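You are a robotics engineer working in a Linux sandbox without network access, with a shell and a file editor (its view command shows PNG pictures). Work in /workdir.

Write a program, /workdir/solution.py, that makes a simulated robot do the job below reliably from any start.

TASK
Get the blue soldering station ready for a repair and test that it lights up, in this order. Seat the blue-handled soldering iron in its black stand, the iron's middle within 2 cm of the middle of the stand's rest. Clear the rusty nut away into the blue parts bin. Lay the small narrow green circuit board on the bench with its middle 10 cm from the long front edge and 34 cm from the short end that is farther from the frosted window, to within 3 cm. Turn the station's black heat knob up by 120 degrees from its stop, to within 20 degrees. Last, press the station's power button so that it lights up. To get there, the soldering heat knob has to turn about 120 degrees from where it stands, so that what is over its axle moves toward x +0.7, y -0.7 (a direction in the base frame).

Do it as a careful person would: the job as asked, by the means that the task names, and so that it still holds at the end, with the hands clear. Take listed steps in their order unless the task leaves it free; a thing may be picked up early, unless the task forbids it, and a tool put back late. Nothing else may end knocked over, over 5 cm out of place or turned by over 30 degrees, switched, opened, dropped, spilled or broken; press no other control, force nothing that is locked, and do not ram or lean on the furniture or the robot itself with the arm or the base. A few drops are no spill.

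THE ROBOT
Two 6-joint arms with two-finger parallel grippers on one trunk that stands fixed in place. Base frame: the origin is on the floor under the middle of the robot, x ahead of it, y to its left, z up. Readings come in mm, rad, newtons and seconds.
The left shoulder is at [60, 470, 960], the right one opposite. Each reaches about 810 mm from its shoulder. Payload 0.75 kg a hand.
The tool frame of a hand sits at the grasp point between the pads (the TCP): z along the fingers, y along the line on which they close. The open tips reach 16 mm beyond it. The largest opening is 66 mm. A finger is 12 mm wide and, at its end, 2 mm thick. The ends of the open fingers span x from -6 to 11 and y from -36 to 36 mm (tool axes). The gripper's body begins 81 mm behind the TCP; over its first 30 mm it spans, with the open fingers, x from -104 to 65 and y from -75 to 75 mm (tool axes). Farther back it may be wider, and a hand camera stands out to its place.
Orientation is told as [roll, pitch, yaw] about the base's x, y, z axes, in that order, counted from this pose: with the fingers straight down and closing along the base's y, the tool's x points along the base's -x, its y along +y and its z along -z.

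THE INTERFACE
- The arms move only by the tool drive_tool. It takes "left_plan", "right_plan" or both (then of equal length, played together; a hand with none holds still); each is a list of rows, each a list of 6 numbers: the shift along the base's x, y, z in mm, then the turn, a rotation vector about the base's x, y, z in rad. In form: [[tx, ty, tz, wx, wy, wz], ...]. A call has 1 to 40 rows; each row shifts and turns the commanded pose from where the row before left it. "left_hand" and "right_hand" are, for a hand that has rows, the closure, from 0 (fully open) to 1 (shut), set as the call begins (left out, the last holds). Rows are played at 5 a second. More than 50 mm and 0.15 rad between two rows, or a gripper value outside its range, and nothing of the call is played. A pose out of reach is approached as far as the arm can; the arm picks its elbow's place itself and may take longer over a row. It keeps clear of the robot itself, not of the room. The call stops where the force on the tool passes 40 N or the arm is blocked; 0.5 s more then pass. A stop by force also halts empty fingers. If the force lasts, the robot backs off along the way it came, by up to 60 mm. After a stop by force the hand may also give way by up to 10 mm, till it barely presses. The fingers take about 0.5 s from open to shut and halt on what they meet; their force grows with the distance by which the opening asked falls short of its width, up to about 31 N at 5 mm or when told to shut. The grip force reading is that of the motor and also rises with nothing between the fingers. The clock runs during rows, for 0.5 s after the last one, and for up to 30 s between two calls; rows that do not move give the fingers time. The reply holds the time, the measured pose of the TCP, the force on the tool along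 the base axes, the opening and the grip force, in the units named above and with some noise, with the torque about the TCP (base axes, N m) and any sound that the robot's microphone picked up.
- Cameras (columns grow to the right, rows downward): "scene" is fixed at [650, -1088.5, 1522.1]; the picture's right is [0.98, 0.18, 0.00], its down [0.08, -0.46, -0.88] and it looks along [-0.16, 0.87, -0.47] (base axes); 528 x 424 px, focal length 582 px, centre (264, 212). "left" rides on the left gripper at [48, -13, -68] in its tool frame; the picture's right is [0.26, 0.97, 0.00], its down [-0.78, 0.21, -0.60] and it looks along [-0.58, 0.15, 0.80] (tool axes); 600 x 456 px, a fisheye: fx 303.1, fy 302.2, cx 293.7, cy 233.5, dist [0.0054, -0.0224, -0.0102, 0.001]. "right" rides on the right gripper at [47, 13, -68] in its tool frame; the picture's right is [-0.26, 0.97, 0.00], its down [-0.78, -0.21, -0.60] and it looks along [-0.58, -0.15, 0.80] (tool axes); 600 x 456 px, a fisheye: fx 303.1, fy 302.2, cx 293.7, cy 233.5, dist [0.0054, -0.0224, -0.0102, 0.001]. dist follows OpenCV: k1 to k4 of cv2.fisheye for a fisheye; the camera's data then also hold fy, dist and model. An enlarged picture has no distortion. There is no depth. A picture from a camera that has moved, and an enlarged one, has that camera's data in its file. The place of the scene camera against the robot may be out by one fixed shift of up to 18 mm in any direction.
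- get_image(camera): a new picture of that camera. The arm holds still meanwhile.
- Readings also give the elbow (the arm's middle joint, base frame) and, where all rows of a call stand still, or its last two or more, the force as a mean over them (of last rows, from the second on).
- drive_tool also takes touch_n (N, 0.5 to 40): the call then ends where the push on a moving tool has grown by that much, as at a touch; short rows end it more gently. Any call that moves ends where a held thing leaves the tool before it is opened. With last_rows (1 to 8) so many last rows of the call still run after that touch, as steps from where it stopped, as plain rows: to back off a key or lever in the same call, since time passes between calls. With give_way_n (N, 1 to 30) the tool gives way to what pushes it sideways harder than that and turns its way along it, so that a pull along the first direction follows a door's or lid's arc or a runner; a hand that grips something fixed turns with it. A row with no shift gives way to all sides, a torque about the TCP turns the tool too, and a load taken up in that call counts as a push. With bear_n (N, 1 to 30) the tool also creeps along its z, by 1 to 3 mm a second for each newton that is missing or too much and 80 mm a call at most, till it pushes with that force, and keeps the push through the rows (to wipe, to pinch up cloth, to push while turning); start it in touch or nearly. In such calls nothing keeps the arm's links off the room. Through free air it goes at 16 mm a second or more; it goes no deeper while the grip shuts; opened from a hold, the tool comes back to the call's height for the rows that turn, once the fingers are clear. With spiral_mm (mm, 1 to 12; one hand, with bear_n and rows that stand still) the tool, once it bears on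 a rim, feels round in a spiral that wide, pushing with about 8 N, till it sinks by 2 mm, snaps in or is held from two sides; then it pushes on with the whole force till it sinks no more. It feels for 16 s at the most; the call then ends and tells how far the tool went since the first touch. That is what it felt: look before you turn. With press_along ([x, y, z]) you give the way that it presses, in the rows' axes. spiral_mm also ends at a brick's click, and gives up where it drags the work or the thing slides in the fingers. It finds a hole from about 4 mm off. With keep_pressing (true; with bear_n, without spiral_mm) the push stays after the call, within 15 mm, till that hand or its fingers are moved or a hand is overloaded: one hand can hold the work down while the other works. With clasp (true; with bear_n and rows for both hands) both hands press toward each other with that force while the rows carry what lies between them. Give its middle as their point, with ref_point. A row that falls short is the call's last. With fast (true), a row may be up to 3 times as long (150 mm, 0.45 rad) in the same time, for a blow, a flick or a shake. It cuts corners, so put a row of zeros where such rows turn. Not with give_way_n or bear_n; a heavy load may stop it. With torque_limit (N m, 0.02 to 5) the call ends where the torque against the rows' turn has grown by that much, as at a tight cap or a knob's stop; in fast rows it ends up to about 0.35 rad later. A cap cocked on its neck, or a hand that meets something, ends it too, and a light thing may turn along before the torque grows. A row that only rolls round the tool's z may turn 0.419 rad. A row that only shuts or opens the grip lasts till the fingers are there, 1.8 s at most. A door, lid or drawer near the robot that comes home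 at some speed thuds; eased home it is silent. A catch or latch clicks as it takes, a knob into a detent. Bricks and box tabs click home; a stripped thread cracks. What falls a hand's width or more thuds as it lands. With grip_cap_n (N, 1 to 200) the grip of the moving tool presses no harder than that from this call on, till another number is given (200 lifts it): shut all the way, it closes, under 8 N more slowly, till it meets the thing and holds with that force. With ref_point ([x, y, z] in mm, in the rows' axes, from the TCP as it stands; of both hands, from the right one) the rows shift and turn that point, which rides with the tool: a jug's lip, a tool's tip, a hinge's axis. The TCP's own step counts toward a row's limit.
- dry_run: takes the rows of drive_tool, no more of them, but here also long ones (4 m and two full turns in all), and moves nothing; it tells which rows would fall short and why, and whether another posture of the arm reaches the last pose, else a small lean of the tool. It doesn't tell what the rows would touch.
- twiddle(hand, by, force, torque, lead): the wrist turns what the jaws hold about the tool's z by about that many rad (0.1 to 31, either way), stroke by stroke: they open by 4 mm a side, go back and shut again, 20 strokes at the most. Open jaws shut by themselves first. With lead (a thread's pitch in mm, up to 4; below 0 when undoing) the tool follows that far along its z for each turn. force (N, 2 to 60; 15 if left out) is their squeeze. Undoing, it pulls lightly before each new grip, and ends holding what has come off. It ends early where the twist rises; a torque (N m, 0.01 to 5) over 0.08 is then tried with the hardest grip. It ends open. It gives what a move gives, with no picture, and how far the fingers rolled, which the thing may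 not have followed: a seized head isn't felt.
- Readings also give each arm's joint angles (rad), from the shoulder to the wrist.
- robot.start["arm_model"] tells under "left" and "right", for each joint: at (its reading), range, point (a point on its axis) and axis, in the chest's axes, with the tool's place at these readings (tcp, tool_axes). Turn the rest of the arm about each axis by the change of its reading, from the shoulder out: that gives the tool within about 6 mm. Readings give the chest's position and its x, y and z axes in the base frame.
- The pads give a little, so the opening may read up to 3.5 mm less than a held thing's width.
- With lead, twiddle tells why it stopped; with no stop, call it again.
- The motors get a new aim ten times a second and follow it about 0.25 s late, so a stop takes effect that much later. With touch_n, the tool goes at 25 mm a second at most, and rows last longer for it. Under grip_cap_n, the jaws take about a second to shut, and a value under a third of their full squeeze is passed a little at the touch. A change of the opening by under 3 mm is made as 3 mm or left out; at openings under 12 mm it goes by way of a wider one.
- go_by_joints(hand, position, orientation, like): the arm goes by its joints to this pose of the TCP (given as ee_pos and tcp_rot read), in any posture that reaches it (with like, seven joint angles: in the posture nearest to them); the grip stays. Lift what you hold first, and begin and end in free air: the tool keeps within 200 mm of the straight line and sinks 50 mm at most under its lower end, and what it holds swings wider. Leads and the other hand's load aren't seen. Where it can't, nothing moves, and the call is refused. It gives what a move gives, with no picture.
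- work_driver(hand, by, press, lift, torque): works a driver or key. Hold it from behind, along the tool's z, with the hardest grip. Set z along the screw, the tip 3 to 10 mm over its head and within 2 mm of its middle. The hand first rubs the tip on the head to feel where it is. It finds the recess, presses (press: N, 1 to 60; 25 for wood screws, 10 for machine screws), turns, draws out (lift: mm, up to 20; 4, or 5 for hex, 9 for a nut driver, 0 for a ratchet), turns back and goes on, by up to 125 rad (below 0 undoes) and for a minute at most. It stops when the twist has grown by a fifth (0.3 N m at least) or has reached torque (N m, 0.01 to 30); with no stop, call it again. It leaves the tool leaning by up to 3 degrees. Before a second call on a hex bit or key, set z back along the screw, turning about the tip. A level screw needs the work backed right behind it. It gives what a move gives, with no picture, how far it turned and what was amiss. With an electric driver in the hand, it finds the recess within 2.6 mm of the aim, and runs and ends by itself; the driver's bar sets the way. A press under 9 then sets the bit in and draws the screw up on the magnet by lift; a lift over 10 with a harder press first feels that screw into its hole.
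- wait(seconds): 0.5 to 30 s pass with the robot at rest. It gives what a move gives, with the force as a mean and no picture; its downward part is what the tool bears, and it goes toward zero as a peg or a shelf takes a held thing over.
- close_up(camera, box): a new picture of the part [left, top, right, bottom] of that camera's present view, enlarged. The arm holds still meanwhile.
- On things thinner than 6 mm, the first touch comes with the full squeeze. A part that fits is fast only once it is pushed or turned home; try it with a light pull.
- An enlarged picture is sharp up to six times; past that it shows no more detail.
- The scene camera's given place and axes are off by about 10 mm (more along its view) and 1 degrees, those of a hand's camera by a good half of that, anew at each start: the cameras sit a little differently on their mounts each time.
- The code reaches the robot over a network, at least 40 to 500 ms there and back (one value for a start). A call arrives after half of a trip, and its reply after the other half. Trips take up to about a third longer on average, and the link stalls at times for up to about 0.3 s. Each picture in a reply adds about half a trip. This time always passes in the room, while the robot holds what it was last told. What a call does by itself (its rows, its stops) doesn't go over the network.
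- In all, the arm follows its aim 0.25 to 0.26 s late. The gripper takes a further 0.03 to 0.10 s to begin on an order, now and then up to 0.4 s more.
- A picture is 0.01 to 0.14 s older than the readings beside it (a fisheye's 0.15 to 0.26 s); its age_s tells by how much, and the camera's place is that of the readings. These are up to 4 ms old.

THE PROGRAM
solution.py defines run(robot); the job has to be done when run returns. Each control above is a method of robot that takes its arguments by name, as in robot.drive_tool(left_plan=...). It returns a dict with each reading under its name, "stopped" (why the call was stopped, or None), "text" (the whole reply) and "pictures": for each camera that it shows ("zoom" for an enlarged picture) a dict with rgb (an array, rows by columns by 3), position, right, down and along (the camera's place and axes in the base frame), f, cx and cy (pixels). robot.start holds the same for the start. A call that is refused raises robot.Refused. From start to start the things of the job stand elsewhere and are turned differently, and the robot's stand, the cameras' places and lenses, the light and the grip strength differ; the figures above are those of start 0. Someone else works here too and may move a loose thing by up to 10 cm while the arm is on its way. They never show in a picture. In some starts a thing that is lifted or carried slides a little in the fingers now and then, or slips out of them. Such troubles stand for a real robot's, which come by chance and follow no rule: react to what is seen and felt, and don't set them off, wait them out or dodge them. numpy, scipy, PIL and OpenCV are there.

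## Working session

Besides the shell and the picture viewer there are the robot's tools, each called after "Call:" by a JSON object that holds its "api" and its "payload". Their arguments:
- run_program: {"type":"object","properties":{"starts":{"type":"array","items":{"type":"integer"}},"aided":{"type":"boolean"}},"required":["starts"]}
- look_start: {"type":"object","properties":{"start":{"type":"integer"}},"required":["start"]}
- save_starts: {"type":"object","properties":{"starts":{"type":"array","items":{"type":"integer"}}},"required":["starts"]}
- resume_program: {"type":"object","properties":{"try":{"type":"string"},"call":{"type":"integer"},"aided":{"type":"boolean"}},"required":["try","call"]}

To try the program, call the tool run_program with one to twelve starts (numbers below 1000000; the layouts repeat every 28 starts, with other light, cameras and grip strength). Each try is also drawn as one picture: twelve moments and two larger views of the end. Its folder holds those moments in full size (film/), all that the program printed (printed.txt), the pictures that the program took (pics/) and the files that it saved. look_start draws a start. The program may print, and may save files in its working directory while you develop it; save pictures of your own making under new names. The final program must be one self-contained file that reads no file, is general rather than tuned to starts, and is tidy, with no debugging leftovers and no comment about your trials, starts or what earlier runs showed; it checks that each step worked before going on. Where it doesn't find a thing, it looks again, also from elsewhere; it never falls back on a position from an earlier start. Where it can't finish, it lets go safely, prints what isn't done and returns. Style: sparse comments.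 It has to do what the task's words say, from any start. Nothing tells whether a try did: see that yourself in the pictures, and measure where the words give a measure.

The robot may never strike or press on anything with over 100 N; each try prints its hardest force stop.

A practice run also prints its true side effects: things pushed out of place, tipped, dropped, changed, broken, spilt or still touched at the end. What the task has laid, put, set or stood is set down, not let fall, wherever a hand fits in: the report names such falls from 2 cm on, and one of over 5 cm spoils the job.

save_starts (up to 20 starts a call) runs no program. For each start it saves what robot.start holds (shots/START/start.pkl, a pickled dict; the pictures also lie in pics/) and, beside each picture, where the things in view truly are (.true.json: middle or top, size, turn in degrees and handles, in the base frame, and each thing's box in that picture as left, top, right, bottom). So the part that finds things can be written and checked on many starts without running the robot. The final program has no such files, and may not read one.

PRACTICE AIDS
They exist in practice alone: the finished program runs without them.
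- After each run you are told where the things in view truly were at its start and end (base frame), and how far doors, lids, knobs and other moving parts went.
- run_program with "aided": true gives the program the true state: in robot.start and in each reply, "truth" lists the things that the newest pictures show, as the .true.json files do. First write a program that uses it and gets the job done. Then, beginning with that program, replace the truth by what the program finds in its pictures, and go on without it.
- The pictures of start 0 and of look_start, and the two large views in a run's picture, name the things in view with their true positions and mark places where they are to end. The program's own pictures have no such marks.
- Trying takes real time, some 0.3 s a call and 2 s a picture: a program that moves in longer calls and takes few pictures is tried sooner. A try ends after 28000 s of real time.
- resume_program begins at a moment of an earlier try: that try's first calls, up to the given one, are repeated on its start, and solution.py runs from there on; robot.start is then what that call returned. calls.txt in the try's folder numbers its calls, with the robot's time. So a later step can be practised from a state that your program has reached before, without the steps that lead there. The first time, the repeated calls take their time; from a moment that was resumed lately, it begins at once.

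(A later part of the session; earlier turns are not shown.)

```bash
cd /workdir; cat src/f_job.py
```

```text
# ---------------------------------------------------------------- the job

# Seated, the handle lies in the rear V and the shaft in the front one: the iron's middle from the rest's, and its dip.
SEAT, DIP = np.array([3.0, 0, 5]), np.radians(6)
WIDTHS = {IRON: (13, 25), STAND: (0.3, 9), NUT: (8, 29), BOARD: (8, 23)}
BOARD_PLACE = (340, 100)
# Within this distance of the seated iron's tail, the lead is likely to come down on a thing.
EXPOSED = {NUT: 50, BOARD: 150}
KNOB, BUTTON = np.array([-16.4, -26, 0]), np.array([-4.8, 34, 0])
# The pointer's angle from straight up, clockwise, when the knob is at its stop.
STOP, HEAT = np.radians(-120), np.radians(120)


def lean(R):
    return (np.degrees(np.arccos(min(1, -R[2, 2]))) / 15) ** 2


def grip_ways(point, R, gaps, reach, floor):
    """Ways to straddle a point: with the tips past it by a depth in reach, and by floor or more over the bench."""
    for extra, gap in gaps:
        drop = max(-(R[2] @ [x, y, 0]) for x in (-5, 5) for y in (-gap / 2 - 1, gap / 2 + 1))
        depth = min(reach[1], (point[2] - TOP - floor - drop) / -R[2, 2])
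        if depth >= reach[0]:
            yield Way(extra + lean(R) + (reach[1] - depth) / 2, point - R @ [4.5, 0, 16 - depth], R, gap, -45 * R[:, 2])


class Job(Workplace):
    def __init__(self, robot):
        super().__init__(robot)
        self.nose, self.home, self.seated = None, None, False

    def poised(self, arm, way):
        """Whether the arm is near the start of the way, and can reach its end."""
        shift, angle = span(arm.pose, way.at(1))
        return shift < 14 and angle < 0.2 and all(arm.solve(*way.at(share)) is not None for share in (0, 0.5, 1))

    def pick(self, arm, shape, plan, dearest=np.inf):
        """Take a thing, looking at it afresh from just above, unless there is no way cheap enough."""
        if shape not in self.things:
            self.hunt(arm, shape)
        for _ in range(8):
            planned = self.things[shape]
            way = plan(planned)
            if way is None or way.cost > dearest:
                return False
            if abs(arm.gap - way.gap) > 3:
                arm.set_gap(way.gap)
            self.approach(arm, way)
            if not self.find(shape, [self.look(arm)]):
                self.hunt(arm, shape)
                if np.linalg.norm(self.things[shape].p - planned.p) > 10:
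                    continue
                self.approach(arm, way)
                self.look(arm)
            thing = self.things[shape]
            way.follow(planned, thing)
            if thing.shape is not planned.shape or not self.poised(arm, way):
                continue
            self.straight(arm, way.at(0.4), within=2.5)
            self.straight(arm, way.at(0), step=5, within=4, tries=2)
            arm.set_gap(0)
            p, R = arm.pose
            if WIDTHS[shape][0] < arm.gap < WIDTHS[shape][1]:
                arm.load = Thing(thing.shape, (thing.p - p) @ R + [0, (p - way.p) @ R[:, 1], 0], R.T @ thing.R)
                return True
            self.withdraw(arm, way.gap)
            self.hunt(arm, shape)
        raise Trouble(f"the {NAMES[shape]} could not be gripped")

    def let_go(self, arm, gap):
        if arm.load is not None:
            self.things[arm.load.shape.kind], arm.load = arm.load.held_by(*arm.pose), None
        arm.set_gap(gap)

    def withdraw(self, arm, gap):
        """Open the fingers and draw them back along their length."""
        self.let_go(arm, gap)
        p, R = arm.pose
        self.straight(arm, (p - 45 * R[:, 2], R))

    def overhang(self, thing):
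        """By how much a thing comes too near the bench's edges."""
        return max(0, 12 + thing.shape.footprint[2] - ((thing.world(thing.shape.middle) - self.corner) @ self.axes)[:2].min())

    def slide(self, arm, drawback, lengths, yaws=(0,)):
        """Slide the gripped thing over the bench to the place with the least drawback, and let go of it."""
        (p, R), ways = arm.pose, []
        start = arm.load.held_by(p, R)
        for angle, length, yaw in itertools.product(degrees(0, 340, 20), lengths, yaws):
            moved = Thing(start.shape, start.p + rz(angle) @ [length, 0, 0], rz(yaw) @ start.R)
            end = moved.p + rz(yaw) @ (p - start.p)
            cost = drawback(moved) + self.overhang(moved) + length / 10 + 10 * abs(yaw)
            ways.append(Way(cost, end, rz(yaw) @ R, 30, 0.7 * (p - end), (0, 0, -0.7 * yaw)))
        if way := self.best_way(arm, ways):
            self.straight(arm, way.at(0), step=6, within=4, tries=2)
        self.withdraw(arm, arm.gap + 18)

    def lower(self, arm, way):
        """Go down the way till the load rests."""
        self.straight(arm, way.at(0.45), within=2.5)
        self.straight(arm, way.at(-0.035), step=4, within=3, tries=2)

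    def set_down(self, arm, drawback=lambda thing: 0):
        """Put the load, if it is still there, on the free spot nearby that has the least drawback."""
        if self.lost(arm):
            return self.let_go(arm, OPEN)
        (p, R), shape, ways = arm.pose, arm.load.shape, []
        start = arm.load.held_by(p, R)
        for along, deep, yaw in itertools.product(range(35, 420, 25), range(35, 260, 25), (0, -0.5, 0.5)):
            moved = Thing(shape, self.spot(along, deep, shape.height), rz(yaw) @ start.R)
            cost = drawback(moved) + self.overhang(moved) + np.linalg.norm(moved.p - start.p) / 25 + 4 * abs(yaw)
            ways.append(Way(cost, moved.p + rz(yaw) @ (p - start.p), rz(yaw) @ R, 36, 30 * UP))
        way = self.best_way(arm, ways) or Way(0, p + (TOP + shape.height - start.p[2]) * UP, R, 36, 30 * UP)
        self.approach(arm, way)
        if not self.lost(arm):
            self.locate(arm, arm.view(arm.snap()))
            self.lower(arm, way)
        self.withdraw(arm, way.gap)

    def stays(self, shape, view):
        """Whether a thing shows just where it is known to be."""
        thing = fit(self.things[shape], [view])
        return thing.quality > 0.85 and thing.seen > 0.1 and np.linalg.norm(thing.p - self.things[shape].p) < 13

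    def carry(self, arm, target, plan):
        """Bring the load over its place, or else be rid of it. Where the hand hides the target, it looks from beside it."""
        with contextlib.suppress(Trouble):
            for _ in range(8):
                load, way = arm.load, plan(arm.load)
                if way is None:
                    break
                self.approach(arm, way)
                if self.lost(arm):
                    break
                view = self.look(arm)
                way.allow_for(load, arm.load)
                if target is STAND or target and not self.stays(target, view):
                    planned = self.things[target]
                    self.hunt(arm, target)
                    target = target if np.linalg.norm(self.things[target].p - planned.p) > 30 else None
                elif self.poised(arm, way):
                    return way
        self.set_down(arm)
        return None

    def lying(self, stand):
        """The stand's axes, turned to the way that the iron is to point."""
        return stand.R @ rz(np.pi * (stand.R[:, 0] @ self.nose < 0))

    def cramp(self, stand):
        """By how much a seated iron and the start of its lead lack room beside the bin and before the station."""
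        X = stand.p + np.outer(np.linspace(-105, 115, 23), self.lying(stand)[:, 0])
        room = [distance_to(self.things[STATION], X, [((-20, -65, -26), (150, 65, 69))])]
        room += [distance_to(self.things[BIN], X, [BIN.bounds])] if BIN in self.things else []
        return max(0, 45 - np.min(room))

    def strayed(self, stand):
        return max(np.linalg.norm(stand.world(X) - self.home.world(X)) for X in (0 * UP, STAND.middle))

    def stand_way(self, stand):
        ways = []
        for plate, flip, pitch, roll in itertools.product((-29, 26), (-1, 1), degrees(-40, 40, 8), degrees(-30, 30, 6)):
            R = stand.R @ ry(roll) @ rz(flip * np.pi / 2) @ ry(pitch) @ DOWN
            for way in grip_ways(stand.world([plate, 0, -5]), R, ((0, 26),), (6, 10), 11):
                way.cost += 12 * abs(roll) + (plate < 0)
                ways.append(way)
        return self.best_way(self.right, ways, skip=(STAND,))

    def seat_way(self, load, misses=degrees(-24, 24, 8)):
        """How to lower an iron that lies so in the hand onto the rest; if it comes in askew, it swings between the pads."""
        arm, stand, ways = self.right, self.things[STAND], []
        for flip, roll, miss in itertools.product((0, np.pi), degrees(-60, 60, 10), misses):
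            lying = self.lying(stand) @ rz(flip)
            R = lying @ ry(DIP + miss) @ rx(roll) @ load.R.T
            if -R[2, 2] > 0.7:
                ways.append(Way(10 * flip + lean(R) + 200 * miss**2, stand.p + lying @ SEAT - R @ load.p, R, 36, 45 * UP))
        held, arm.load = arm.load, load
        way = self.best_way(arm, ways, rests_on=(STAND,))
        arm.load = held
        return way

    def iron_way(self, iron):
        ways, seats = [], [np.inf]
        for flip, pitch, along in itertools.product((0, np.pi), degrees(-36, 36, 12), (-10, -3, -17)):
            rel = ry(pitch) @ rz(flip) @ DOWN
            seat = self.seat_way(Thing(IRON, [4.5, 0, 7] - along * rel[0], rel.T), [0])
            for roll in degrees(-40, 40, 5) if seat else ():
                for way in grip_ways(iron.world([along, 0, 0]), iron.R @ rx(roll) @ rel, ((0, 50), (1, 42), (2.5, 35)), (4, 10), -1):
                    way.cost += seat.cost + abs(along + 10) / 10
                    ways.append(way)
            seats += [seat.cost] if seat else []
        for way in ways:
            way.cost -= min(seats)
        return self.best_way(self.right, ways, skip=(IRON,))

    def drag_way(self, iron):
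        """Any grip of the handle, even a shallow one with a finger on the bench."""
        ways = []
        for flip, pitch, roll, along in itertools.product((0, np.pi), degrees(-36, 36, 12), degrees(-48, 48, 4), (-10, -35, -60, -80)):
            R = iron.R @ rx(roll) @ ry(pitch) @ rz(flip) @ DOWN
            for way in grip_ways(iron.world([along, 0, 0]), R, ((0, 36), (2, 30)), (4, 10), -5):
                way.cost += 10 * abs(roll) + abs(along + 35) / 15
                ways.append(way)
        return self.best_way(self.right, ways, skip=(IRON,))

    def awkward(self, arm, thing):
        """The drawback of a place that is far from the arm's shoulder, near other things or near the board's place."""
        room = [distance_to(other, thing.p) for shape, other in self.things.items() if shape is not thing.shape.kind]
        room.append(np.linalg.norm(thing.p - self.spot(*BOARD_PLACE)) - 40)
        return max(0, np.hypot(*(thing.p - SHOULDER[arm.side])[:2]) - 610) / 2.5 + max(0, 60 - min(room)) / 2

    def from_tail(self, thing):
        """How far a thing lies from under the seated iron's tail and the start of its lead."""
        stand = self.things[STAND]
        X = stand.p + np.outer(np.linspace(-150, -40, 12), self.lying(stand)[:, 0])
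        return distance_to(thing, X * [1, 1, 0] + thing.p[2] * UP).min()

    def snared(self, arm):
        """Whether lifting the gripped thing would take the lead along."""
        return self.near_lead(arm.load.held_by(*arm.pose)) < 4 or self.snare(*arm.pose, arm.gap + 10) > 0.5

    def stow(self, arm):
        """Put the gripped nut or board where its taker gets at it freely; from under the lead it is drawn out along the bench."""
        taker = self.left if arm.load.shape.kind is NUT else self.right

        def drawback(thing):
            cost = self.awkward(taker, thing) + max(0, 30 - self.near_lead(thing)) + max(0, 60 - self.from_tail(thing))
            if not self.seated:
                cost += max(0, EXPOSED[thing.shape.kind] + 20 - self.from_tail(thing)) / 4
            if not self.seated and taker is self.right:
                # The slack of the lead will go toward the bench's near end.
                cost += max(0, 260 - (thing.p - self.corner) @ self.axes[:, 0]) / 8
            return cost

        if self.snared(arm):
            self.slide(arm, drawback, (30, 45, 65, 90))
        else:
            self.set_down(arm, drawback)
        self.review()

    def move_aside(self, shape, dearest=np.inf):
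        plans = [(self.right, self.board_way)] if shape is BOARD else [(arm, functools.partial(self.nut_way, arm)) for arm in (self.right, self.left)]
        arm, plan = min(plans, key=lambda pair: getattr(pair[1](self.things[shape]), "cost", np.inf))
        if self.pick(arm, shape, plan, dearest):
            self.stow(arm)

    def look_round(self, arm, point, swings):
        self.views = []
        for swing in swings:
            facing = self.heading((90 if arm is self.right else 0) + swing)
            self.travel(arm, self.vantage(arm, point + rz(facing) @ [0, -2 * swing, 0], facing))
            self.look(arm)
        return self.views

    def iron_offset(self):
        """How far the iron's middle is from that of the rest."""
        self.scan()
        self.make_sure(STAND, IRON)
        return np.linalg.norm(self.things[IRON].p - self.things[STAND].p)

    def review(self):
        """Look over the bench, and seat the iron again if it has come out of its stand."""
        if self.iron_offset() > 19.3 and self.seated and self.iron_offset() > 19.3:
            self.seat_iron()

    def make_room(self):
        arm = self.right
        self.scan(keep=True)
        self.make_sure(*self.loose)
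        # Pointing away from the station and the way it lies, the iron bends its lead least.
        self.nose = self.axes @ [1, -0.8, 0]
        self.nose = self.lying(self.things[STAND])[:, 0]
        self.home = self.things[STAND]
        if np.linalg.norm(self.home.p - 120 * self.nose - self.things[STATION].world([-10, 0, 0])) < 65:
            # Its lead would hang over the controls.
            self.nose = -self.nose
        if self.cramp(self.home) > 27 and self.pick(arm, STAND, self.stand_way):
            self.slide(arm, lambda stand: self.cramp(stand) + 10 * max(0, self.strayed(stand) - 34), (16, 25, 33), degrees(-18, 18, 6))
            self.review()
        for shape in (BOARD, NUT):
            room = self.from_tail(self.things[shape])
            if room < 20 or room < EXPOSED[shape] and self.near_lead(self.things[shape]) > 8:
                self.move_aside(shape, np.inf if room < 20 else 22)

    def seat_iron(self):
        arm, tipped = self.right, 0
        for attempt in range(9):
            may_drag = attempt < 2 and np.linalg.norm(self.things[IRON].p - self.things[STAND].p) > 100
            if not self.pick(arm, IRON, self.iron_way, 40 if may_drag else np.inf):
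                if not self.pick(arm, IRON, self.drag_way):
                    break
                self.slide(arm, lambda iron: self.awkward(arm, iron), (40, 70, 100))
                self.iron_offset()
                continue
< truncated lines 297-304 >
...= -7 if tipped in (2, 4, 6) else 11 if self.strayed(self.things[STAND]) < 38 else 6
                self.straight(arm, (way.at(-0.035)[0] + shift * unit(way.R @ arm.load.R[:, 0] * [1, 1, 0]), way.R), step=2)
                self.withdraw(arm, way.gap)
            offset = self.iron_offset()
            if offset < (17 if self.things[IRON].p[2] - self.things[STAND].p[2] < 11 or tipped > 1 else 15) + 0.4 * tipped:
                self.seated = True
                return
            tipped += offset < 40
        raise Trouble("the iron does not stay in its stand")

    def free_lead(self):
        """Hold the iron high, so that its lead comes off whatever it has caught on."""
        with contextlib.suppress(Trouble):
            self.travel(self.right, self.vantage(self.right, self.spot(220, 110), bearing(-self.right.pose[1][:, 0]), 220))

    def uncover_board(self):
        """This may stir the lead and with it the iron, so it comes before the nut goes into the bin."""
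        for _ in range(3):
            if self.near_lead(self.things[BOARD]) < 4:
                self.move_aside(BOARD)

    def nut_way(self, arm, nut):
        ways, flats = [], np.arange(nut.shape.sides) * 2 * np.pi / nut.shape.sides
        for flat, skew, pitch, roll in itertools.product(flats, degrees(-15, 15, 15), degrees(-40, 40, 8), degrees(-16, 16, 8)):
            R = nut.R @ rz(flat + skew) @ rx(roll) @ ry(pitch) @ DOWN
            for way in grip_ways(nut.p, R, ((0, 46), (1, 39), (2.5, 33)), (2, 8), -2):
                way.cost += abs(skew) * 6 + abs(roll) * 8
                ways.append(way)
        return self.best_way(arm, ways, skip=(NUT,))

    def bin_way(self, load):
        """The hand just fits into the bin with its rail along it, if it leans outward and swings in on the way down."""
        arm, bin_, ways = self.left, self.things[BIN], []
        across = bin_.R[:, 1] * np.sign(bin_.R[:, 1] @ (bin_.p - SHOULDER[arm.side]))
        along = np.cross(UP, across)
        lowest = np.concatenate([load.world(load.shape.corners), box((0, 9.5), (-17, 17), (16, 16))])
        for tilt, roll, (drop, dear) in itertools.product(degrees(0, 42, 6), degrees(-10, 10, 10), ((0, 0), (11, 4), (30, 25))):
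            R = rz(bearing(across)) @ rx(roll) @ hand_rot(0, tilt)
            high = TOP + 4 + drop - (lowest @ R[2]).min()
            for out, aside, (swing, drift) in itertools.product(np.arange(-4, 51, 9), (-20, 0, 20), ((0, 0), (0.12, 0), (0.24, 0), (0.24, 15))):
                p = bin_.p + out * across + aside * along - R @ load.p
                cost = lean(R) / 2 + abs(aside) / 40 + swing + dear
                ways.append(Way(cost, np.array([*p[:2], high]), R, 32, (150 - drop) * UP + drift * across, -swing * along))
        return self.best_way(arm, ways, floor=BIN)

    def shows_nut(self, view):
        """Whether a small dark lump that is not blue lies on the bin's floor."""
        X = self.things[BIN].world(np.dstack(np.meshgrid(np.arange(-112, 113), np.arange(-72, 73), [-53])))
        seen, blueness = view.sample(view.seen, X), view.sample(view.blue - view.red, X)
        if seen.sum() < 1500 or np.median(blueness[seen]) < 0.5:
            return False
        lumps = morph(seen & (blueness < 0.55 * np.median(blueness[seen])), cv2.MORPH_OPEN, 9)
        _, label, sizes, _ = cv2.connectedComponentsWithStats(lumps.astype(np.uint8))
        return any(area > 120 and max(width, height) < 60 and np.median(view.sample(view.light, X[label == k])) < -0.7
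                   for k, (_, _, width, height, area) in enumerate(sizes))

    def drop_nut(self, arm):
        """Release the held nut on the bin's floor; whether it is then seen there."""
        way, binned = self.carry(arm, BIN, self.bin_way), False
        if way:
            for share in (0.75, 0.45, 0.15):
                self.straight(arm, way.at(share), step=10, within=3)
            self.straight(arm, way.at(0), step=5, within=3, tries=2)
            self.let_go(arm, way.gap)
            for share in (0.15, 0.45, 0.75, 1):
                self.straight(arm, way.at(share), step=10, within=4)
                binned = binned or self.shows_nut(arm.view(arm.snap()))
        for swing in (60, -60):
            if not binned:
                arm.set_gap(OPEN)
                self.travel(arm, self.vantage(arm, self.things[BIN].p + 30 * self.axes[:, 0], self.heading(swing), 210))
                binned = self.shows_nut(self.look(arm))
        return binned

    def bin_nut(self):
        arm = self.left
        for attempt in range(7):
            if not self.pick(arm, NUT, functools.partial(self.nut_way, arm), 35 if attempt < 2 else np.inf):
                self.move_aside(NUT)
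            elif self.snared(arm):
                self.stow(arm)
            else:
                seen = self.drop_nut(arm)
                if not seen:
                    self.review()
                if seen or distance_to(self.things[BIN], self.things[NUT].p, [BIN.bounds]) < 0:
                    self.loose.remove(NUT)
                    del self.things[NUT]
                    return
        raise Trouble("the nut does not get into the bin")

    def board_way(self, board):
        arm, ways = self.right, []
        for flip, pitch in itertools.product((0, np.pi), degrees(-42, 42, 7)):
            rel = rz(flip) @ ry(pitch) @ DOWN
            lays = [arm.solve(self.spot(*BOARD_PLACE, 10), rz(yaw) @ rel) for yaw in degrees(0, 330, 30)]
            lay = min([strain(q) for q in lays if q is not None], default=60)
            for along, roll in itertools.product((0, -12, 12, -24, 24), degrees(-12, 12, 6)):
                for way in grip_ways(board.world([along, 0, 2.5]), board.R @ rx(roll) @ rel, ((0, 44), (1, 37), (2.5, 31)), (3, 8), -2):
                    way.cost += lay + abs(along) / 10 + abs(roll) * 20
                    ways.append(way)
        return self.best_way(arm, ways, skip=(BOARD,))

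    def lay_way(self, load):
        arm, ways = self.right, []
        for yaw, du, dv in itertools.product(degrees(0, 345, 15), (0, -12, 12), (0, -12, 12)):
            R = rz(yaw) @ load.R.T
            p = self.spot(BOARD_PLACE[0] + du, BOARD_PLACE[1] + dv, BOARD.height)
            cost = np.hypot(du, dv) / 2 + np.linalg.norm(rotvec(R @ arm.pose[1].T)) + max(0, 20 - self.near_lead(Thing(BOARD, p, rz(yaw))))
            ways.append(Way(cost, p - R @ load.p, R, 34, 30 * UP))
        return self.best_way(arm, ways)

    def lay_board(self):
        arm = self.right
        for _ in range(6):
            if not self.pick(arm, BOARD, self.board_way):
                break
            if self.snared(arm):
                self.stow(arm)
                continue
            if way := self.carry(arm, None, self.lay_way):
                self.lower(arm, way)
                self.withdraw(arm, way.gap)
            self.review()
            self.make_sure(BOARD)
            if np.linalg.norm((self.things[BOARD].p - self.spot(*BOARD_PLACE))[:2]) < 21:
                return
        raise Trouble("the circuit board does not get to its place")

    def panel_pose(self, point, rise, side, roll=0.0):
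        """The hand with the middle of its tips at a point of the station, coming from above by rise."""
        station = self.things[STATION]
        R = station.R @ rx(roll) @ rz(side) @ hand_rot(0, np.pi / 2 - rise)
        return station.world(point) - R @ [4.5, 0, 16], R

    def knob_pose(self, rise, roll):
        return self.panel_pose([-3.5 - 5 * np.sin(rise), KNOB[1], 0] + rx(roll) @ [0, 0, -1.5], rise, 0, roll)

    def stroke_way(self, wanted):
        """The rise and the first and last roll of the longest free stroke, up to the wanted turn."""
        arm, best, rolls = self.right, None, degrees(-60, 60, 2.5)
        for rise in degrees(21, 60, 3):
            poses = [self.knob_pose(rise, roll) for roll in rolls]
            path = [arm.solve(*pose) for pose in poses]
            cost = np.full(len(rolls), np.inf)
            for k, q in enumerate(path):
                if q is not None and arm.solve(poses[k][0] - 45 * poses[k][1][:, 2], poses[k][1]) is not None:
                    cost[k] = strain(q) + self.crowding(arm, [q], 34, skip=(STATION,))
            for a, b in itertools.combinations(range(len(rolls)), 2):
                swept = min(rolls[b] - rolls[a], abs(wanted))
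                total = cost[a:b + 1].max() + 3 * abs(wanted) / swept
                if total < (best[0] if best else 60):
                    best = total, rise, *(rolls[a], rolls[a] + swept)[::int(np.sign(wanted))]
        if best is None:
            raise Trouble("the knob cannot be reached")
        way = Way(best[0], *self.knob_pose(*best[1:3]), 34, None)
        way.back, way.stroke = -45 * way.R[:, 2], best[1:]
        return way

    def face_panel(self, arm, way):
        """Go to the start of the way and measure the panel from there. Returns the view, or None if the panel does not fit it."""
        self.approach(arm, way)
        view, station = self.look(arm), self.things[STATION]
        moves = [[*axis, 0, 0, 0] for axis in station.R.T] + [[0, 0, 0, 0, 0, 0.01]]
        panel = fit(Thing(PANEL, station.p, station.R), [view], moves, 4.0)
        if panel.quality > 0.5 and abs(panel.p[2] - TOP - PANEL.height) < 6:
            self.things[STATION] = Thing(STATION, panel.p, panel.R)
            return view
        self.find(STATION, self.look_round(arm, station.world([-70, 0, 0]), (-20, 10)))
        return None

    def pointer(self, view):
        """The angle of the knob's white line from straight up, clockwise; None if it does not show."""
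        angles, radii = degrees(-180, 179, 1), np.arange(3, 9, 0.75)
        rays = np.stack([0 * angles, -np.sin(angles), np.cos(angles)], -1)
        px = view.pixel(self.things[STATION].world(KNOB + radii[:, None, None] * rays)).astype(np.float32)
        line = cv2.remap(view.light, px, None, cv2.INTER_LINEAR).mean(0)
        line = np.convolve(np.tile(line - np.median(line), 3), np.ones(21) / 21, "same")[len(angles):-len(angles)]
        return angles[line.argmax()] if line.max() > 0.4 else None

    def glimpse_way(self, rise, side):
        p, R = self.panel_pose(KNOB, rise, side)
        return self.best_way(self.right, [Way(back / 20, p - back * R[:, 2], R, 34, -5 * R[:, 2]) for back in (30, 50, 70)])

    def read_knob(self, arm, way):
        """The pointer's angle, seen from the start of the way or, where the lead hangs before it, from elsewhere."""
        others = itertools.starmap(self.glimpse_way, ((0.5, 0), (1.1, 0), (0.7, 0.35), (0.7, -0.35)))
        for way in itertools.chain([way], (other for other in others if other and other.cost < 25)):
            view = self.face_panel(arm, way)
            if view and (angle := self.pointer(view)) is not None:
                return angle
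        return None

    def turn_knob(self):
        arm, wanted = self.right, HEAT
        arm.set_gap(34)
        for _ in range(14):
            angle = self.read_knob(arm, self.stroke_way(wanted))
            wanted = wanted if angle is None else STOP + HEAT - angle
            if abs(wanted) < np.radians(8):
                return
            way = self.stroke_way(wanted)
            if not self.poised(arm, way):
                if not self.face_panel(arm, way):
                    continue
                way = self.stroke_way(wanted)
            rise, first, last = way.stroke
            self.straight(arm, way.at(0.5), within=2.5)
            self.straight(arm, way.at(0), step=5, within=2.5, tries=2)
            arm.set_gap(0)
            if 14 < arm.gap < 25:
                rolls = np.linspace(first, last, 2 + int(abs(last - first) / 0.05))[1:]
                arm.follow([nearest(arm.side, *self.knob_pose(rise, roll)) for roll in rolls])
                wanted -= 0.8 * (last - first)
            self.withdraw(arm, 34)
        raise Trouble("the heat knob does not get to its mark")

    def press_way(self):
        arm, ways = self.right, []
        for rise, side, roll in itertools.product(degrees(24, 48, 3), degrees(-20, 20, 10), degrees(-30, 30, 15)):
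            p, R = self.panel_pose(BUTTON + [-5 * np.sin(rise), 0, 0] + rx(roll) @ [0, 0, -4], rise, side, roll)
            pushed = arm.solve(p + 10 * self.things[STATION].R[:, 0], R)
            if pushed is not None:
                ways.append(Way(4 * rise + 6 * abs(side) + abs(roll) + 2 * strain(pushed), p, R, 0, -45 * R[:, 2]))
        way = self.best_way(arm, ways, skip=(STATION,))
        if way is None:
            raise Trouble("the power button cannot be reached")
        return way

    def lit(self, view):
        """Whether red digits glow in the display."""
        X = self.things[STATION].world(box([0], *(np.linspace(low + 3, high - 3, 40) for low, high in DISPLAY)))
        glowing = view.sample((view.red > 0.1) & (view.light > -1) & view.seen, X)
        return glowing.sum() > 0.1 * view.sample(view.seen, X).sum() + 10

    def switch_on(self):
        arm = self.right
        for _ in range(8):
            arm.set_gap(50)
            view = self.face_panel(arm, self.press_way())
            if view is None:
                continue
            if self.lit(view):
                return
            way, inward = self.press_way(), self.things[STATION].R[:, 0]
            arm.set_gap(0)
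            self.straight(arm, (way.p - 10 * inward, way.R), within=2)
            clicks = arm.clicks
            # The station slides easily, so the push creeps on only till the button clicks.
            for push in np.arange(-5, 6, 1.5):
                self.straight(arm, (way.p + push * inward, way.R), step=2, within=3.5 if push < -2 else np.inf, tries=2)
                if arm.clicks > clicks:
                    break
            self.straight(arm, (way.p - 15 * inward, way.R))
        raise Trouble("the station does not light up")

    def clear_off(self):
        """Set down whatever the hand still holds, and take the hand away."""
        if self.working.load is not None:
            with contextlib.suppress(Trouble):
                self.set_down(self.working)
        if self.corner is not None:
            self.park(self.working)


def run(robot):
    job = Job(robot)
    steps = [("iron in its stand", [job.survey, job.wake_left, job.make_room, job.seat_iron, job.uncover_board]),
             ("nut in the bin", [job.bin_nut, job.review]),
             ("circuit board in its place", [job.lay_board]),
             ("heat knob turned up", [job.turn_knob, job.review]),
             ("station switched on", [job.switch_on, job.review])]
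    try:
        while steps:
            for action in steps[0][1]:
                action()
            steps.pop(0)
    except (Trouble, robot.Refused) as trouble:
        print(f"Stopped: {trouble}. Not done: {', '.join(name for name, _ in steps)}.")
    try:
        job.clear_off()
    except (Trouble, robot.Refused) as trouble:
        print(f"The hand is not clear: {trouble}.")
```

```bash
cd /workdir; sed -n 290,312p src/f_job.py; cat src/e_cell.py
```

```text
            may_drag = attempt < 2 and np.linalg.norm(self.things[IRON].p - self.things[STAND].p) > 100
            if not self.pick(arm, IRON, self.iron_way, 40 if may_drag else np.inf):
                if not self.pick(arm, IRON, self.drag_way):
                    break
                self.slide(arm, lambda iron: self.awkward(arm, iron), (40, 70, 100))
                self.iron_offset()
                continue
            snared, self.lead = self.snare(*arm.pose, arm.gap + 10) > 0.5, None
            if tipped == 1 and not snared:
                self.free_lead()
            if way := self.carry(arm, STAND, self.seat_way):
                self.lower(arm, way)
                # With its flange against the front V, the iron's weight is well ahead of the rear one.
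                # If the lead keeps tipping it, the iron's middle rises least when it lies farther back.
                shift = -7 if tipped in (2, 4, 6) else 11 if self.strayed(self.things[STAND]) < 38 else 6
                self.straight(arm, (way.at(-0.035)[0] + shift * unit(way.R @ arm.load.R[:, 0] * [1, 1, 0]), way.R), step=2)
                self.withdraw(arm, way.gap)
            offset = self.iron_offset()
            if offset < (17 if self.things[IRON].p[2] - self.things[STAND].p[2] < 11 or tipped > 1 else 15) + 0.4 * tipped:
                self.seated = True
                return
            tipped += offset < 40
        raise Trouble("the iron does not stay in its stand")


# ---------------------------------------------------------------- the workplace

NAMES = {IRON: "iron", STAND: "stand", NUT: "nut", BOARD: "circuit board", BIN: "bin", STATION: "station"}
# The height at which a thing is sought in the plan view, and the least quality of a fit that counts.
SOUGHT = {IRON: (11, 0.4), STAND: (8, 0.6), NUT: (6, 0.35), BOARD: (7, 0.5), BIN: (50, 0.55), STATION: (95, 0.5)}
# Places to look from, in rounds: how far before the station, to its left and over the bench, and the hand's turn.
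SURVEY = [[(235, -60, 195, 0), (130, 30, 180, 0), (240, 150, 190, 0), (170, 235, 180, 0.25)],
          [(290, 220, 220, -0.4), (280, 40, 220, 0.4)], [(200, -120, 200, 0.5), (200, 80, 170, -0.5)]]
# Bench places from which every part of the lead shows at least three times: along, deep, the hand's turn in degrees, height.
SCAN = [(200, 0, 70, 200), (20, 0, 90, 200), (80, 100, 110, 200), (200, 150, 130, 250), (200, 200, 50, 200), (20, 200, 50, 200)]
MISLEADING = {IRON: (STATION, BIN), STAND: (IRON,)}
FORMS = {NUT: (NUT, NUT_ON_EDGE), BOARD: (BOARD, BOARD_UPTURNED)}


class Way:
    """A pose of the hand, the opening for it, and the offset from which it is approached in a straight line."""

    def __init__(self, cost, p, R, gap, back, swing=(0, 0, 0)):
        self.cost, self.p, self.R, self.gap, self.back, self.swing = cost, p, R, gap, back, np.array(swing, float)

    def at(self, share):
        return self.p + share * self.back, Rotation.from_rotvec(share * self.swing).as_matrix() @ self.R

    def follow(self, old, new):
        """Keep the pose relative to a thing that turns out to stand elsewhere."""
        alike = [new.R @ rz(2 * np.pi * k / new.shape.sides) @ old.R.T for k in range(new.shape.sides)]
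        swing = max(alike, key=np.trace)
        self.p, self.R = new.p + swing @ (self.p - old.p), swing @ self.R

    def allow_for(self, old, new):
        """Keep the load's pose although it turns out to lie differently in the hand."""
        goal = old.held_by(self.p, self.R)
        self.R = goal.R @ new.R.T
        self.p = goal.p - self.R @ new.p


def strain(q):
    return 15 * max(0, 0.85 - q[2]) + 20 * max(0, q[4] - 2.05) + 10 * max(0, 0.5 - q[4])


class Workplace:
    """What is known of the bench, and how the arms get about on it."""

    def __init__(self, robot):
        self.robot = robot
        self.left, self.right = Arm(robot, "left"), Arm(robot, "right")
        self.things, self.views, self.lead = {}, [], None
        self.corner = self.axes = self.grain = None
        self.loose, self.missing, self.working = [BIN, STAND, IRON, NUT, BOARD], [], self.right

    def spot(self, along, deep, high=0.0):
        return self.corner + self.axes @ [along, deep, high]

    def heading(self, degrees):
        """A direction counted from the bench's front edge."""
        return bearing(self.axes[:, 0]) + np.radians(degrees)

    def vantage(self, arm, point, heading, height=180):
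        """The most upright hand that looks at this point of the bench from that height."""
        point = np.array([*point[:2], TOP])
        outward = unit((point - SHOULDER[arm.side]) * [1, 1, 0])
        for bend, swing, tilt in itertools.product((0.75, 0.45), (0, 0.4, -0.4), degrees(0, 48, 3)):
            R = turn(np.cross(outward, UP), tilt) @ hand_rot(heading + swing)
            q = arm.solve(point - R @ [-20, 0, height / np.cos(tilt)], R)
            if q is not None and q[2] > bend and q[4] < 2.1 and (arm.load is None or abs(q[5] - arm.q[5]) < 2):
                return q
        raise Trouble("a place to look from is out of reach")

    def sight_station(self, arm):
        """Look round from high up till the station shows."""
        shots = []
        for x, y, heading in ((350, -200, 45), (350, -200, 10), (350, -200, 80), (420, -280, 45), (330, -100, 25)):
            arm.jump(np.array([x, y, 1170.0]), hand_rot(np.radians(heading)))
            shots.append(arm.snap())
            arm.camera.learn_tint([shot[0] for shot in shots])
            station = search(STATION, [arm.view(shots[-1])], lambda X: True, SOUGHT[STATION][0])
            if station and station.quality > SOUGHT[STATION][1]:
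                return station, shots[-1]
        raise Trouble("the station is not in sight")

    def survey(self):
        """Map the bench's grain and find its edges, with more pictures if the first ones do not do."""
        arm = self.right
        station, *shots = self.sight_station(arm)
        facing = bearing(station.R[:, 0])
        for places in SURVEY:
            for out, aside, high, swing in places:
                arm.follow(arm.glide(arm.q, self.vantage(arm, station.world([-out, aside, 0]), facing + swing, high)))
                shots.append(arm.snap())
            if not arm.calibrate(shots):
                continue
            self.views, n = [arm.view(shot) for shot in shots], len(shots)
            shared = np.kron(np.ones((n, n)), offset_doubt(arm.side, arm.read, 0.05, 3))
            if align(self.views, shared + np.eye(6 * n) * 0.004**2, (25, 8, 4))[1] < 0.4:
                continue
            station = fit(station, self.views)
            if bench := find_bench(self.views, station):
                break
        else:
            raise Trouble("the bench cannot be made out")
        arm.offset, arm.doubt, arm.checked_at = self.views[-1].offset, np.eye(6) * 0.003**2, arm.read
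        self.grain, self.things[STATION], (self.corner, self.axes) = merge_grain(self.views), station, bench
        for shape in self.loose:
            self.find(shape, self.views)

    def wake_left(self):
        """Calibrate the left camera and find its place on the bench's map."""
        arm = self.left
        self.hand_over(arm)
        arm.jump(np.array([350, 250, 1170.0]), hand_rot(-np.pi / 4))
        shots = [arm.snap()]
        for place, swing, high in (((30, 230), 0, 205), ((70, 110), 15, 180), ((110, 170), -25, 190), ((60, 60), 45, 210)):
            arm.follow(arm.glide(arm.q, self.vantage(arm, self.spot(*place), self.heading(swing), high)))
            shots.append(arm.snap())
            if len(shots) > 2 and arm.calibrate(shots):
                views = [view for view in map(arm.view, shots[:0:-1]) if self.locate(arm, view)]
                if len(views) > 1:
                    self.views += views
                    return
        raise Trouble("the left camera does not know the bench")

    def locate(self, arm, view):
        moved = np.linalg.norm(view.q - arm.checked_at)
        doubt = arm.doubt + offset_doubt(arm.side, view.q, 0.003 + 0.012 * moved, 0.7 + 2.5 * moved)
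        known = np.trace(arm.doubt) < 0.04**2
        for reaches in [(10, 4)] * int(known) + [(45, 12, 4)]:
            view.place(arm.offset)
            new_doubt, agreed = align([view], doubt, reaches, self.grain)
            if agreed > 0.4:
                arm.offset, arm.doubt, arm.checked_at = view.offset, new_doubt, view.q
                return True
        view.place(arm.offset)
        return False

    def look(self, arm):
        view = arm.view(arm.snap())
        self.locate(arm, view)
        if arm.load is not None:
            self.check_load(arm, view)
            view = without(view, [arm.load.held_by(*arm.pose)])
        self.views.append(view)
        return view

    def check_load(self, arm, view):
        """See how far the load has slid or swung between the pads; one picture does not tell how deep it lies."""
        (p, R), shape = arm.pose, arm.load.shape
        guess = arm.load.held_by(p, R)
        moves = [[*R[:, 0], 0, 0, 0], [*np.cross(R[:, 1], guess.p - p) / 50, *R[:, 1] / 50]]
        thing, still = (fit(guess, [self.apart(view, shape)], moves[:1 if shape.kind is NUT else 2], step) for step in (4.0, 0.0))
        if thing.quality > SOUGHT[shape.kind][1] and thing.seen > 0.3 and thing.score > 1.04 * still.score:
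            arm.load = Thing(shape, (thing.p - p) @ R, R.T @ thing.R, quality=thing.quality)

    def apart(self, view, shape):
        """The view without the things that could pass for this one, or that lie on it."""
        return without(view, [self.things[other] for other in MISLEADING.get(shape, ()) if other in self.things])

    def find(self, shape, views, reach=160):
        """Update a thing that stands on the bench, within reach of its last place, from these views; whether it was seen."""
        height, least = SOUGHT[shape]
        old, deepest = self.things.get(shape), 520 if shape is BIN else 380
        views = [self.apart(view, shape) for view in views]
        others = [self.things[other] for other in (STATION, BIN) if other in self.things and other is not shape]

        def allowed(X):
            at = (X - self.corner) @ self.axes
            inside = (at[..., 0] > -10) & (at[..., 0] < 600) & (at[..., 1] > -10) & (at[..., 1] < deepest)
            near = np.any([np.linalg.norm(X - view.p, axis=-1) < 360 + 2 * shape.radius for view in views], 0)
            if old:
                near &= np.linalg.norm((X - old.p)[..., :2], axis=-1) < reach
            return inside & near & ~np.any([np.all([hidden_by(t, view.p, X) for view in views], 0) for t in others], 0)

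        if shape is IRON and old and STAND in self.things and np.linalg.norm(old.p - self.things[STAND].p) < 90:
            thing = headed(fit_seated(self.things[STAND], views), views, old)
            if thing.quality > 0.6 and thing.seen > 0.3:
                self.things[IRON] = settled(thing, views) if len(views) > 3 else thing
                return True
        for form in sorted(FORMS.get(shape, [shape]), key=lambda form: bool(old) and form is not old.shape):
            guess = old and Thing(form, [*old.p[:2], TOP + form.height], rz(bearing(old.R[:, 0])))
            thing = guess and fit(guess, views)
            still = old and np.linalg.norm(thing.p - guess.p) < 8
            found = [thing] if old and thing.seen > (0.12 if still else 0.5) else []
            if not found or not still or thing.quality < least + 0.15:
                thing = search(form, views, allowed, height)
                found += [thing] if thing and thing.seen > 0.5 and allowed(thing.p) else []
            if found := [thing for thing in found if thing.quality > least]:
                self.things[shape] = headed(found, views, guess) if shape is IRON else max(found, key=lambda thing: thing.score)
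                return True
        return False

    def hunt(self, arm, shape):
        """Look for a thing from more and more places."""
        views, facing = [], bearing(-arm.pose[1][:, 0]) if arm.load else self.heading(90 if arm is self.right else 0)
        places = [self.things[shape].p + rz(facing) @ [0, s * (40 + 0.65 * shape.radius), 0] for s in (-1, 1) if shape in self.things]
        places += [self.spot(*place) for place in ((100, 60), (100, 190), (300, 50), (280, 190), (450, 120))[:5 if arm is self.right else 2]]
        for place, swing in zip(places, itertools.cycle((0.2, -0.2))):
            self.travel(arm, self.vantage(arm, place, facing + swing))
            views.append(self.look(arm))
            if self.find(shape, views[-2:], 160 if len(views) < 3 else np.inf):
                return
        raise Trouble(f"the {NAMES[shape]} is not in sight")

    def scan(self, keep=False):
        """Look over the bench afresh, and trace the lead."""
        arm, self.views = self.right, self.views if keep else []
        arm.set_gap(OPEN)
        for along, deep, swing, high in SCAN:
            self.travel(arm, self.vantage(arm, self.spot(along, deep), self.heading(swing), high), floor=140)
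            self.look(arm)
        self.missing = [shape for shape in self.loose if not self.find(shape, self.views)]
        X = trace_lead(self.views, self.corner, self.axes, list(self.things.values()))
        X = X[distance_to(self.things[STATION], X, [((0, -70, -30), (300, 55, 200))]) > 0]
        if IRON not in self.missing:
            X = np.concatenate([X, self.things[IRON].world(np.outer(np.arange(-125, -102, 4), [1, 0, 0]))])
        self.lead = cKDTree(X) if len(X) else None

    def make_sure(self, *shapes):
        for shape in shapes:
            if shape in self.missing:
                self.hunt(self.right, shape)

    def near_lead(self, thing):
        """How near to a thing the lead passes, seen from above."""
        if self.lead is None:
            return np.inf
        return distance_to(thing, self.lead.data * [1, 1, 0] + thing.p[2] * UP).min()

    def snare(self, p, R, gap):
        """From 0 to 1, how surely the lead runs between the fingers, so that the closed hand would carry it off."""
        X = np.zeros((0, 3)) if self.lead is None else (self.lead.data - p) @ R
        between = (np.abs(X[:, 1]) < gap / 2 + 3) & (X[:, 2] > -75) & (X[:, 2] < 20)
        return min(1, (13 - np.abs(X[between, 0] - 4.5).min(initial=13)) / 6)

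    def balls(self, arm, path, gap):
        balls = hand_balls(arm.side, round(gap))
        if arm.load is not None:
            held = np.concatenate([padded(low, high, min(high - low) / 2) for low, high in arm.load.shape.solids])
            balls = np.concatenate([balls, np.c_[arm.load.world(held[:, :3]), held[:, 3]]])
        links = [chain(arm.side, q) for q in path]
        X = np.array([np.concatenate([p + balls[:, :3] @ R.T, np.linspace(wrist, elbow, 7)]) for elbow, wrist, p, R in links])
        return X, np.r_[balls[:, 3], [35] * 7], len(hand_balls(arm.side, round(gap)))

    def clearance(self, arm, path, gap, skip=(), rests_on=(), floor=None):
        """For each pose, the least distance to solid things, and that to the lead."""
        X, radius, own = self.balls(arm, path, gap)
        height = X[..., 2] - radius - TOP
        bulky = radius > 7.5
        bulky[own:-7] = False
        solid = height[:, bulky].min(1)
        far_end = np.maximum(490 - (X - self.corner) @ self.axes[:, 0] - radius, height - 50)
        solid = np.minimum(solid, far_end[:, bulky].min(1))
        for shape, thing in self.things.items():
            if shape not in skip and (arm.load is None or shape is not arm.load.shape.kind):
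                distance = distance_to(thing, X, thing.shape.solids[int(shape is floor):]) - radius
                solid = np.minimum(solid, (distance[:, :own] if shape in rests_on else distance).min(1))
        lead = np.full(len(X), 30.0)
        if self.lead is not None and (arm.load is None or arm.load.shape not in (IRON, STAND)):
            lead = np.minimum(lead, (self.lead.query(X, distance_upper_bound=65)[0] - radius).min(1))
        return solid, lead

    def crowding(self, arm, path, gap, **contacts):
        solid, lead = (distance.min() for distance in self.clearance(arm, path, gap, **contacts))
        return max(0, 14 - solid) ** 2 / 10 + 40 * (solid < 0) + 1.3 * max(0, 9 - lead)

    def best_way(self, arm, ways, **contacts):
        """The cheapest of the ways, counting in the arm's strain and what the hand would come near."""
        ranked, best = [], None
        for way in ways:
            q = arm.solve(way.p, way.R)
            if q is not None:
                way.cost += strain(q) + (40 * self.snare(way.p, way.R, way.gap) if arm.load is None else 0)
                ranked.append((way, q))
        for way, q in sorted(ranked, key=lambda pair: pair[0].cost):
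            if best and way.cost >= best.cost:
                break
            path = [arm.solve(*way.at(share)) for share in np.linspace(0, 1, 2 + int(np.linalg.norm(way.back) / 13))]
            if any(q is None for q in path) or best and way.cost + self.crowding(arm, [q], way.gap, **contacts) >= best.cost:
                continue
            way.cost += max(self.crowding(arm, path, way.gap, **contacts), self.crowding(arm, [q], min(way.gap, 20), **contacts))
            best = way if not best or way.cost < best.cost else best
        return best

    def park(self, arm):
        self.travel(arm, nearest(arm.side, SHOULDER[arm.side] * [1, 0.9, 1] + [290, 0, 185], hand_rot(0)), floor=140)

    def hand_over(self, arm):
        """Take the other hand out of this one's way."""
        if self.working is not arm:
            self.park(self.working)
            self.working = arm

    def travel(self, arm, goal, within=np.inf, floor=0):
        """Go to these joint angles, swinging up from the shoulder no higher than the way requires."""

        def raised(q, level):
            for _ in range(3):
                X, radius, _ = self.balls(arm, [q], arm.gap)
                lack = TOP + level - (X[0, :, 2] - radius).min()
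                q = q - [0, max(lack, 0) / np.hypot(*(X[0, 0] - SHOULDER[arm.side])[:2]), 0, 0, 0, 0]
            return q

        self.hand_over(arm)
        for _ in range(1 if arm.load else 3):
            start, routes = arm.q, []
            for level in [level for level in (12, 35, 60, 85, 110, 140, 170, 200) if level >= floor]:
                middle = [raised(q, level) for q in [start] + arm.glide(start, goal)]
                path = arm.glide(start, middle[0], 15) + middle + arm.glide(middle[-1], goal, 15)
                solid, lead = self.clearance(arm, path, arm.gap)
                lack = max(0, min(16, solid[0] - 1, solid[-1] - 1) - solid.min()) * 3
                lack += max(0, min(12, lead[0] - 1, lead[-1] - 1) - lead.min())
                routes.append((lack + level / 100, path))
                if lack == 0:
                    break
            stopped = arm.follow(min(routes, key=lambda route: route[0])[1], within)
            if not stopped or self.lost(arm):
                return
        raise Trouble(f"the {arm.side} arm is held up: {stopped}")

    def approach(self, arm, way):
        self.travel(arm, nearest(arm.side, *way.at(1)), within=5)

    def lost(self, arm):
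        return arm.load is not None and (arm.gap < 5 and arm.load.shape is not STAND or arm.squeeze < 5)

    def straight(self, arm, *poses, step=8, **options):
        path, start = [], arm.pose
        for pose in poses:
            path += arm.line(start, pose, step) or arm.glide(path[-1] if path else arm.q, nearest(arm.side, *pose), step)
            start = pose
        return arm.follow(path, **options)
```

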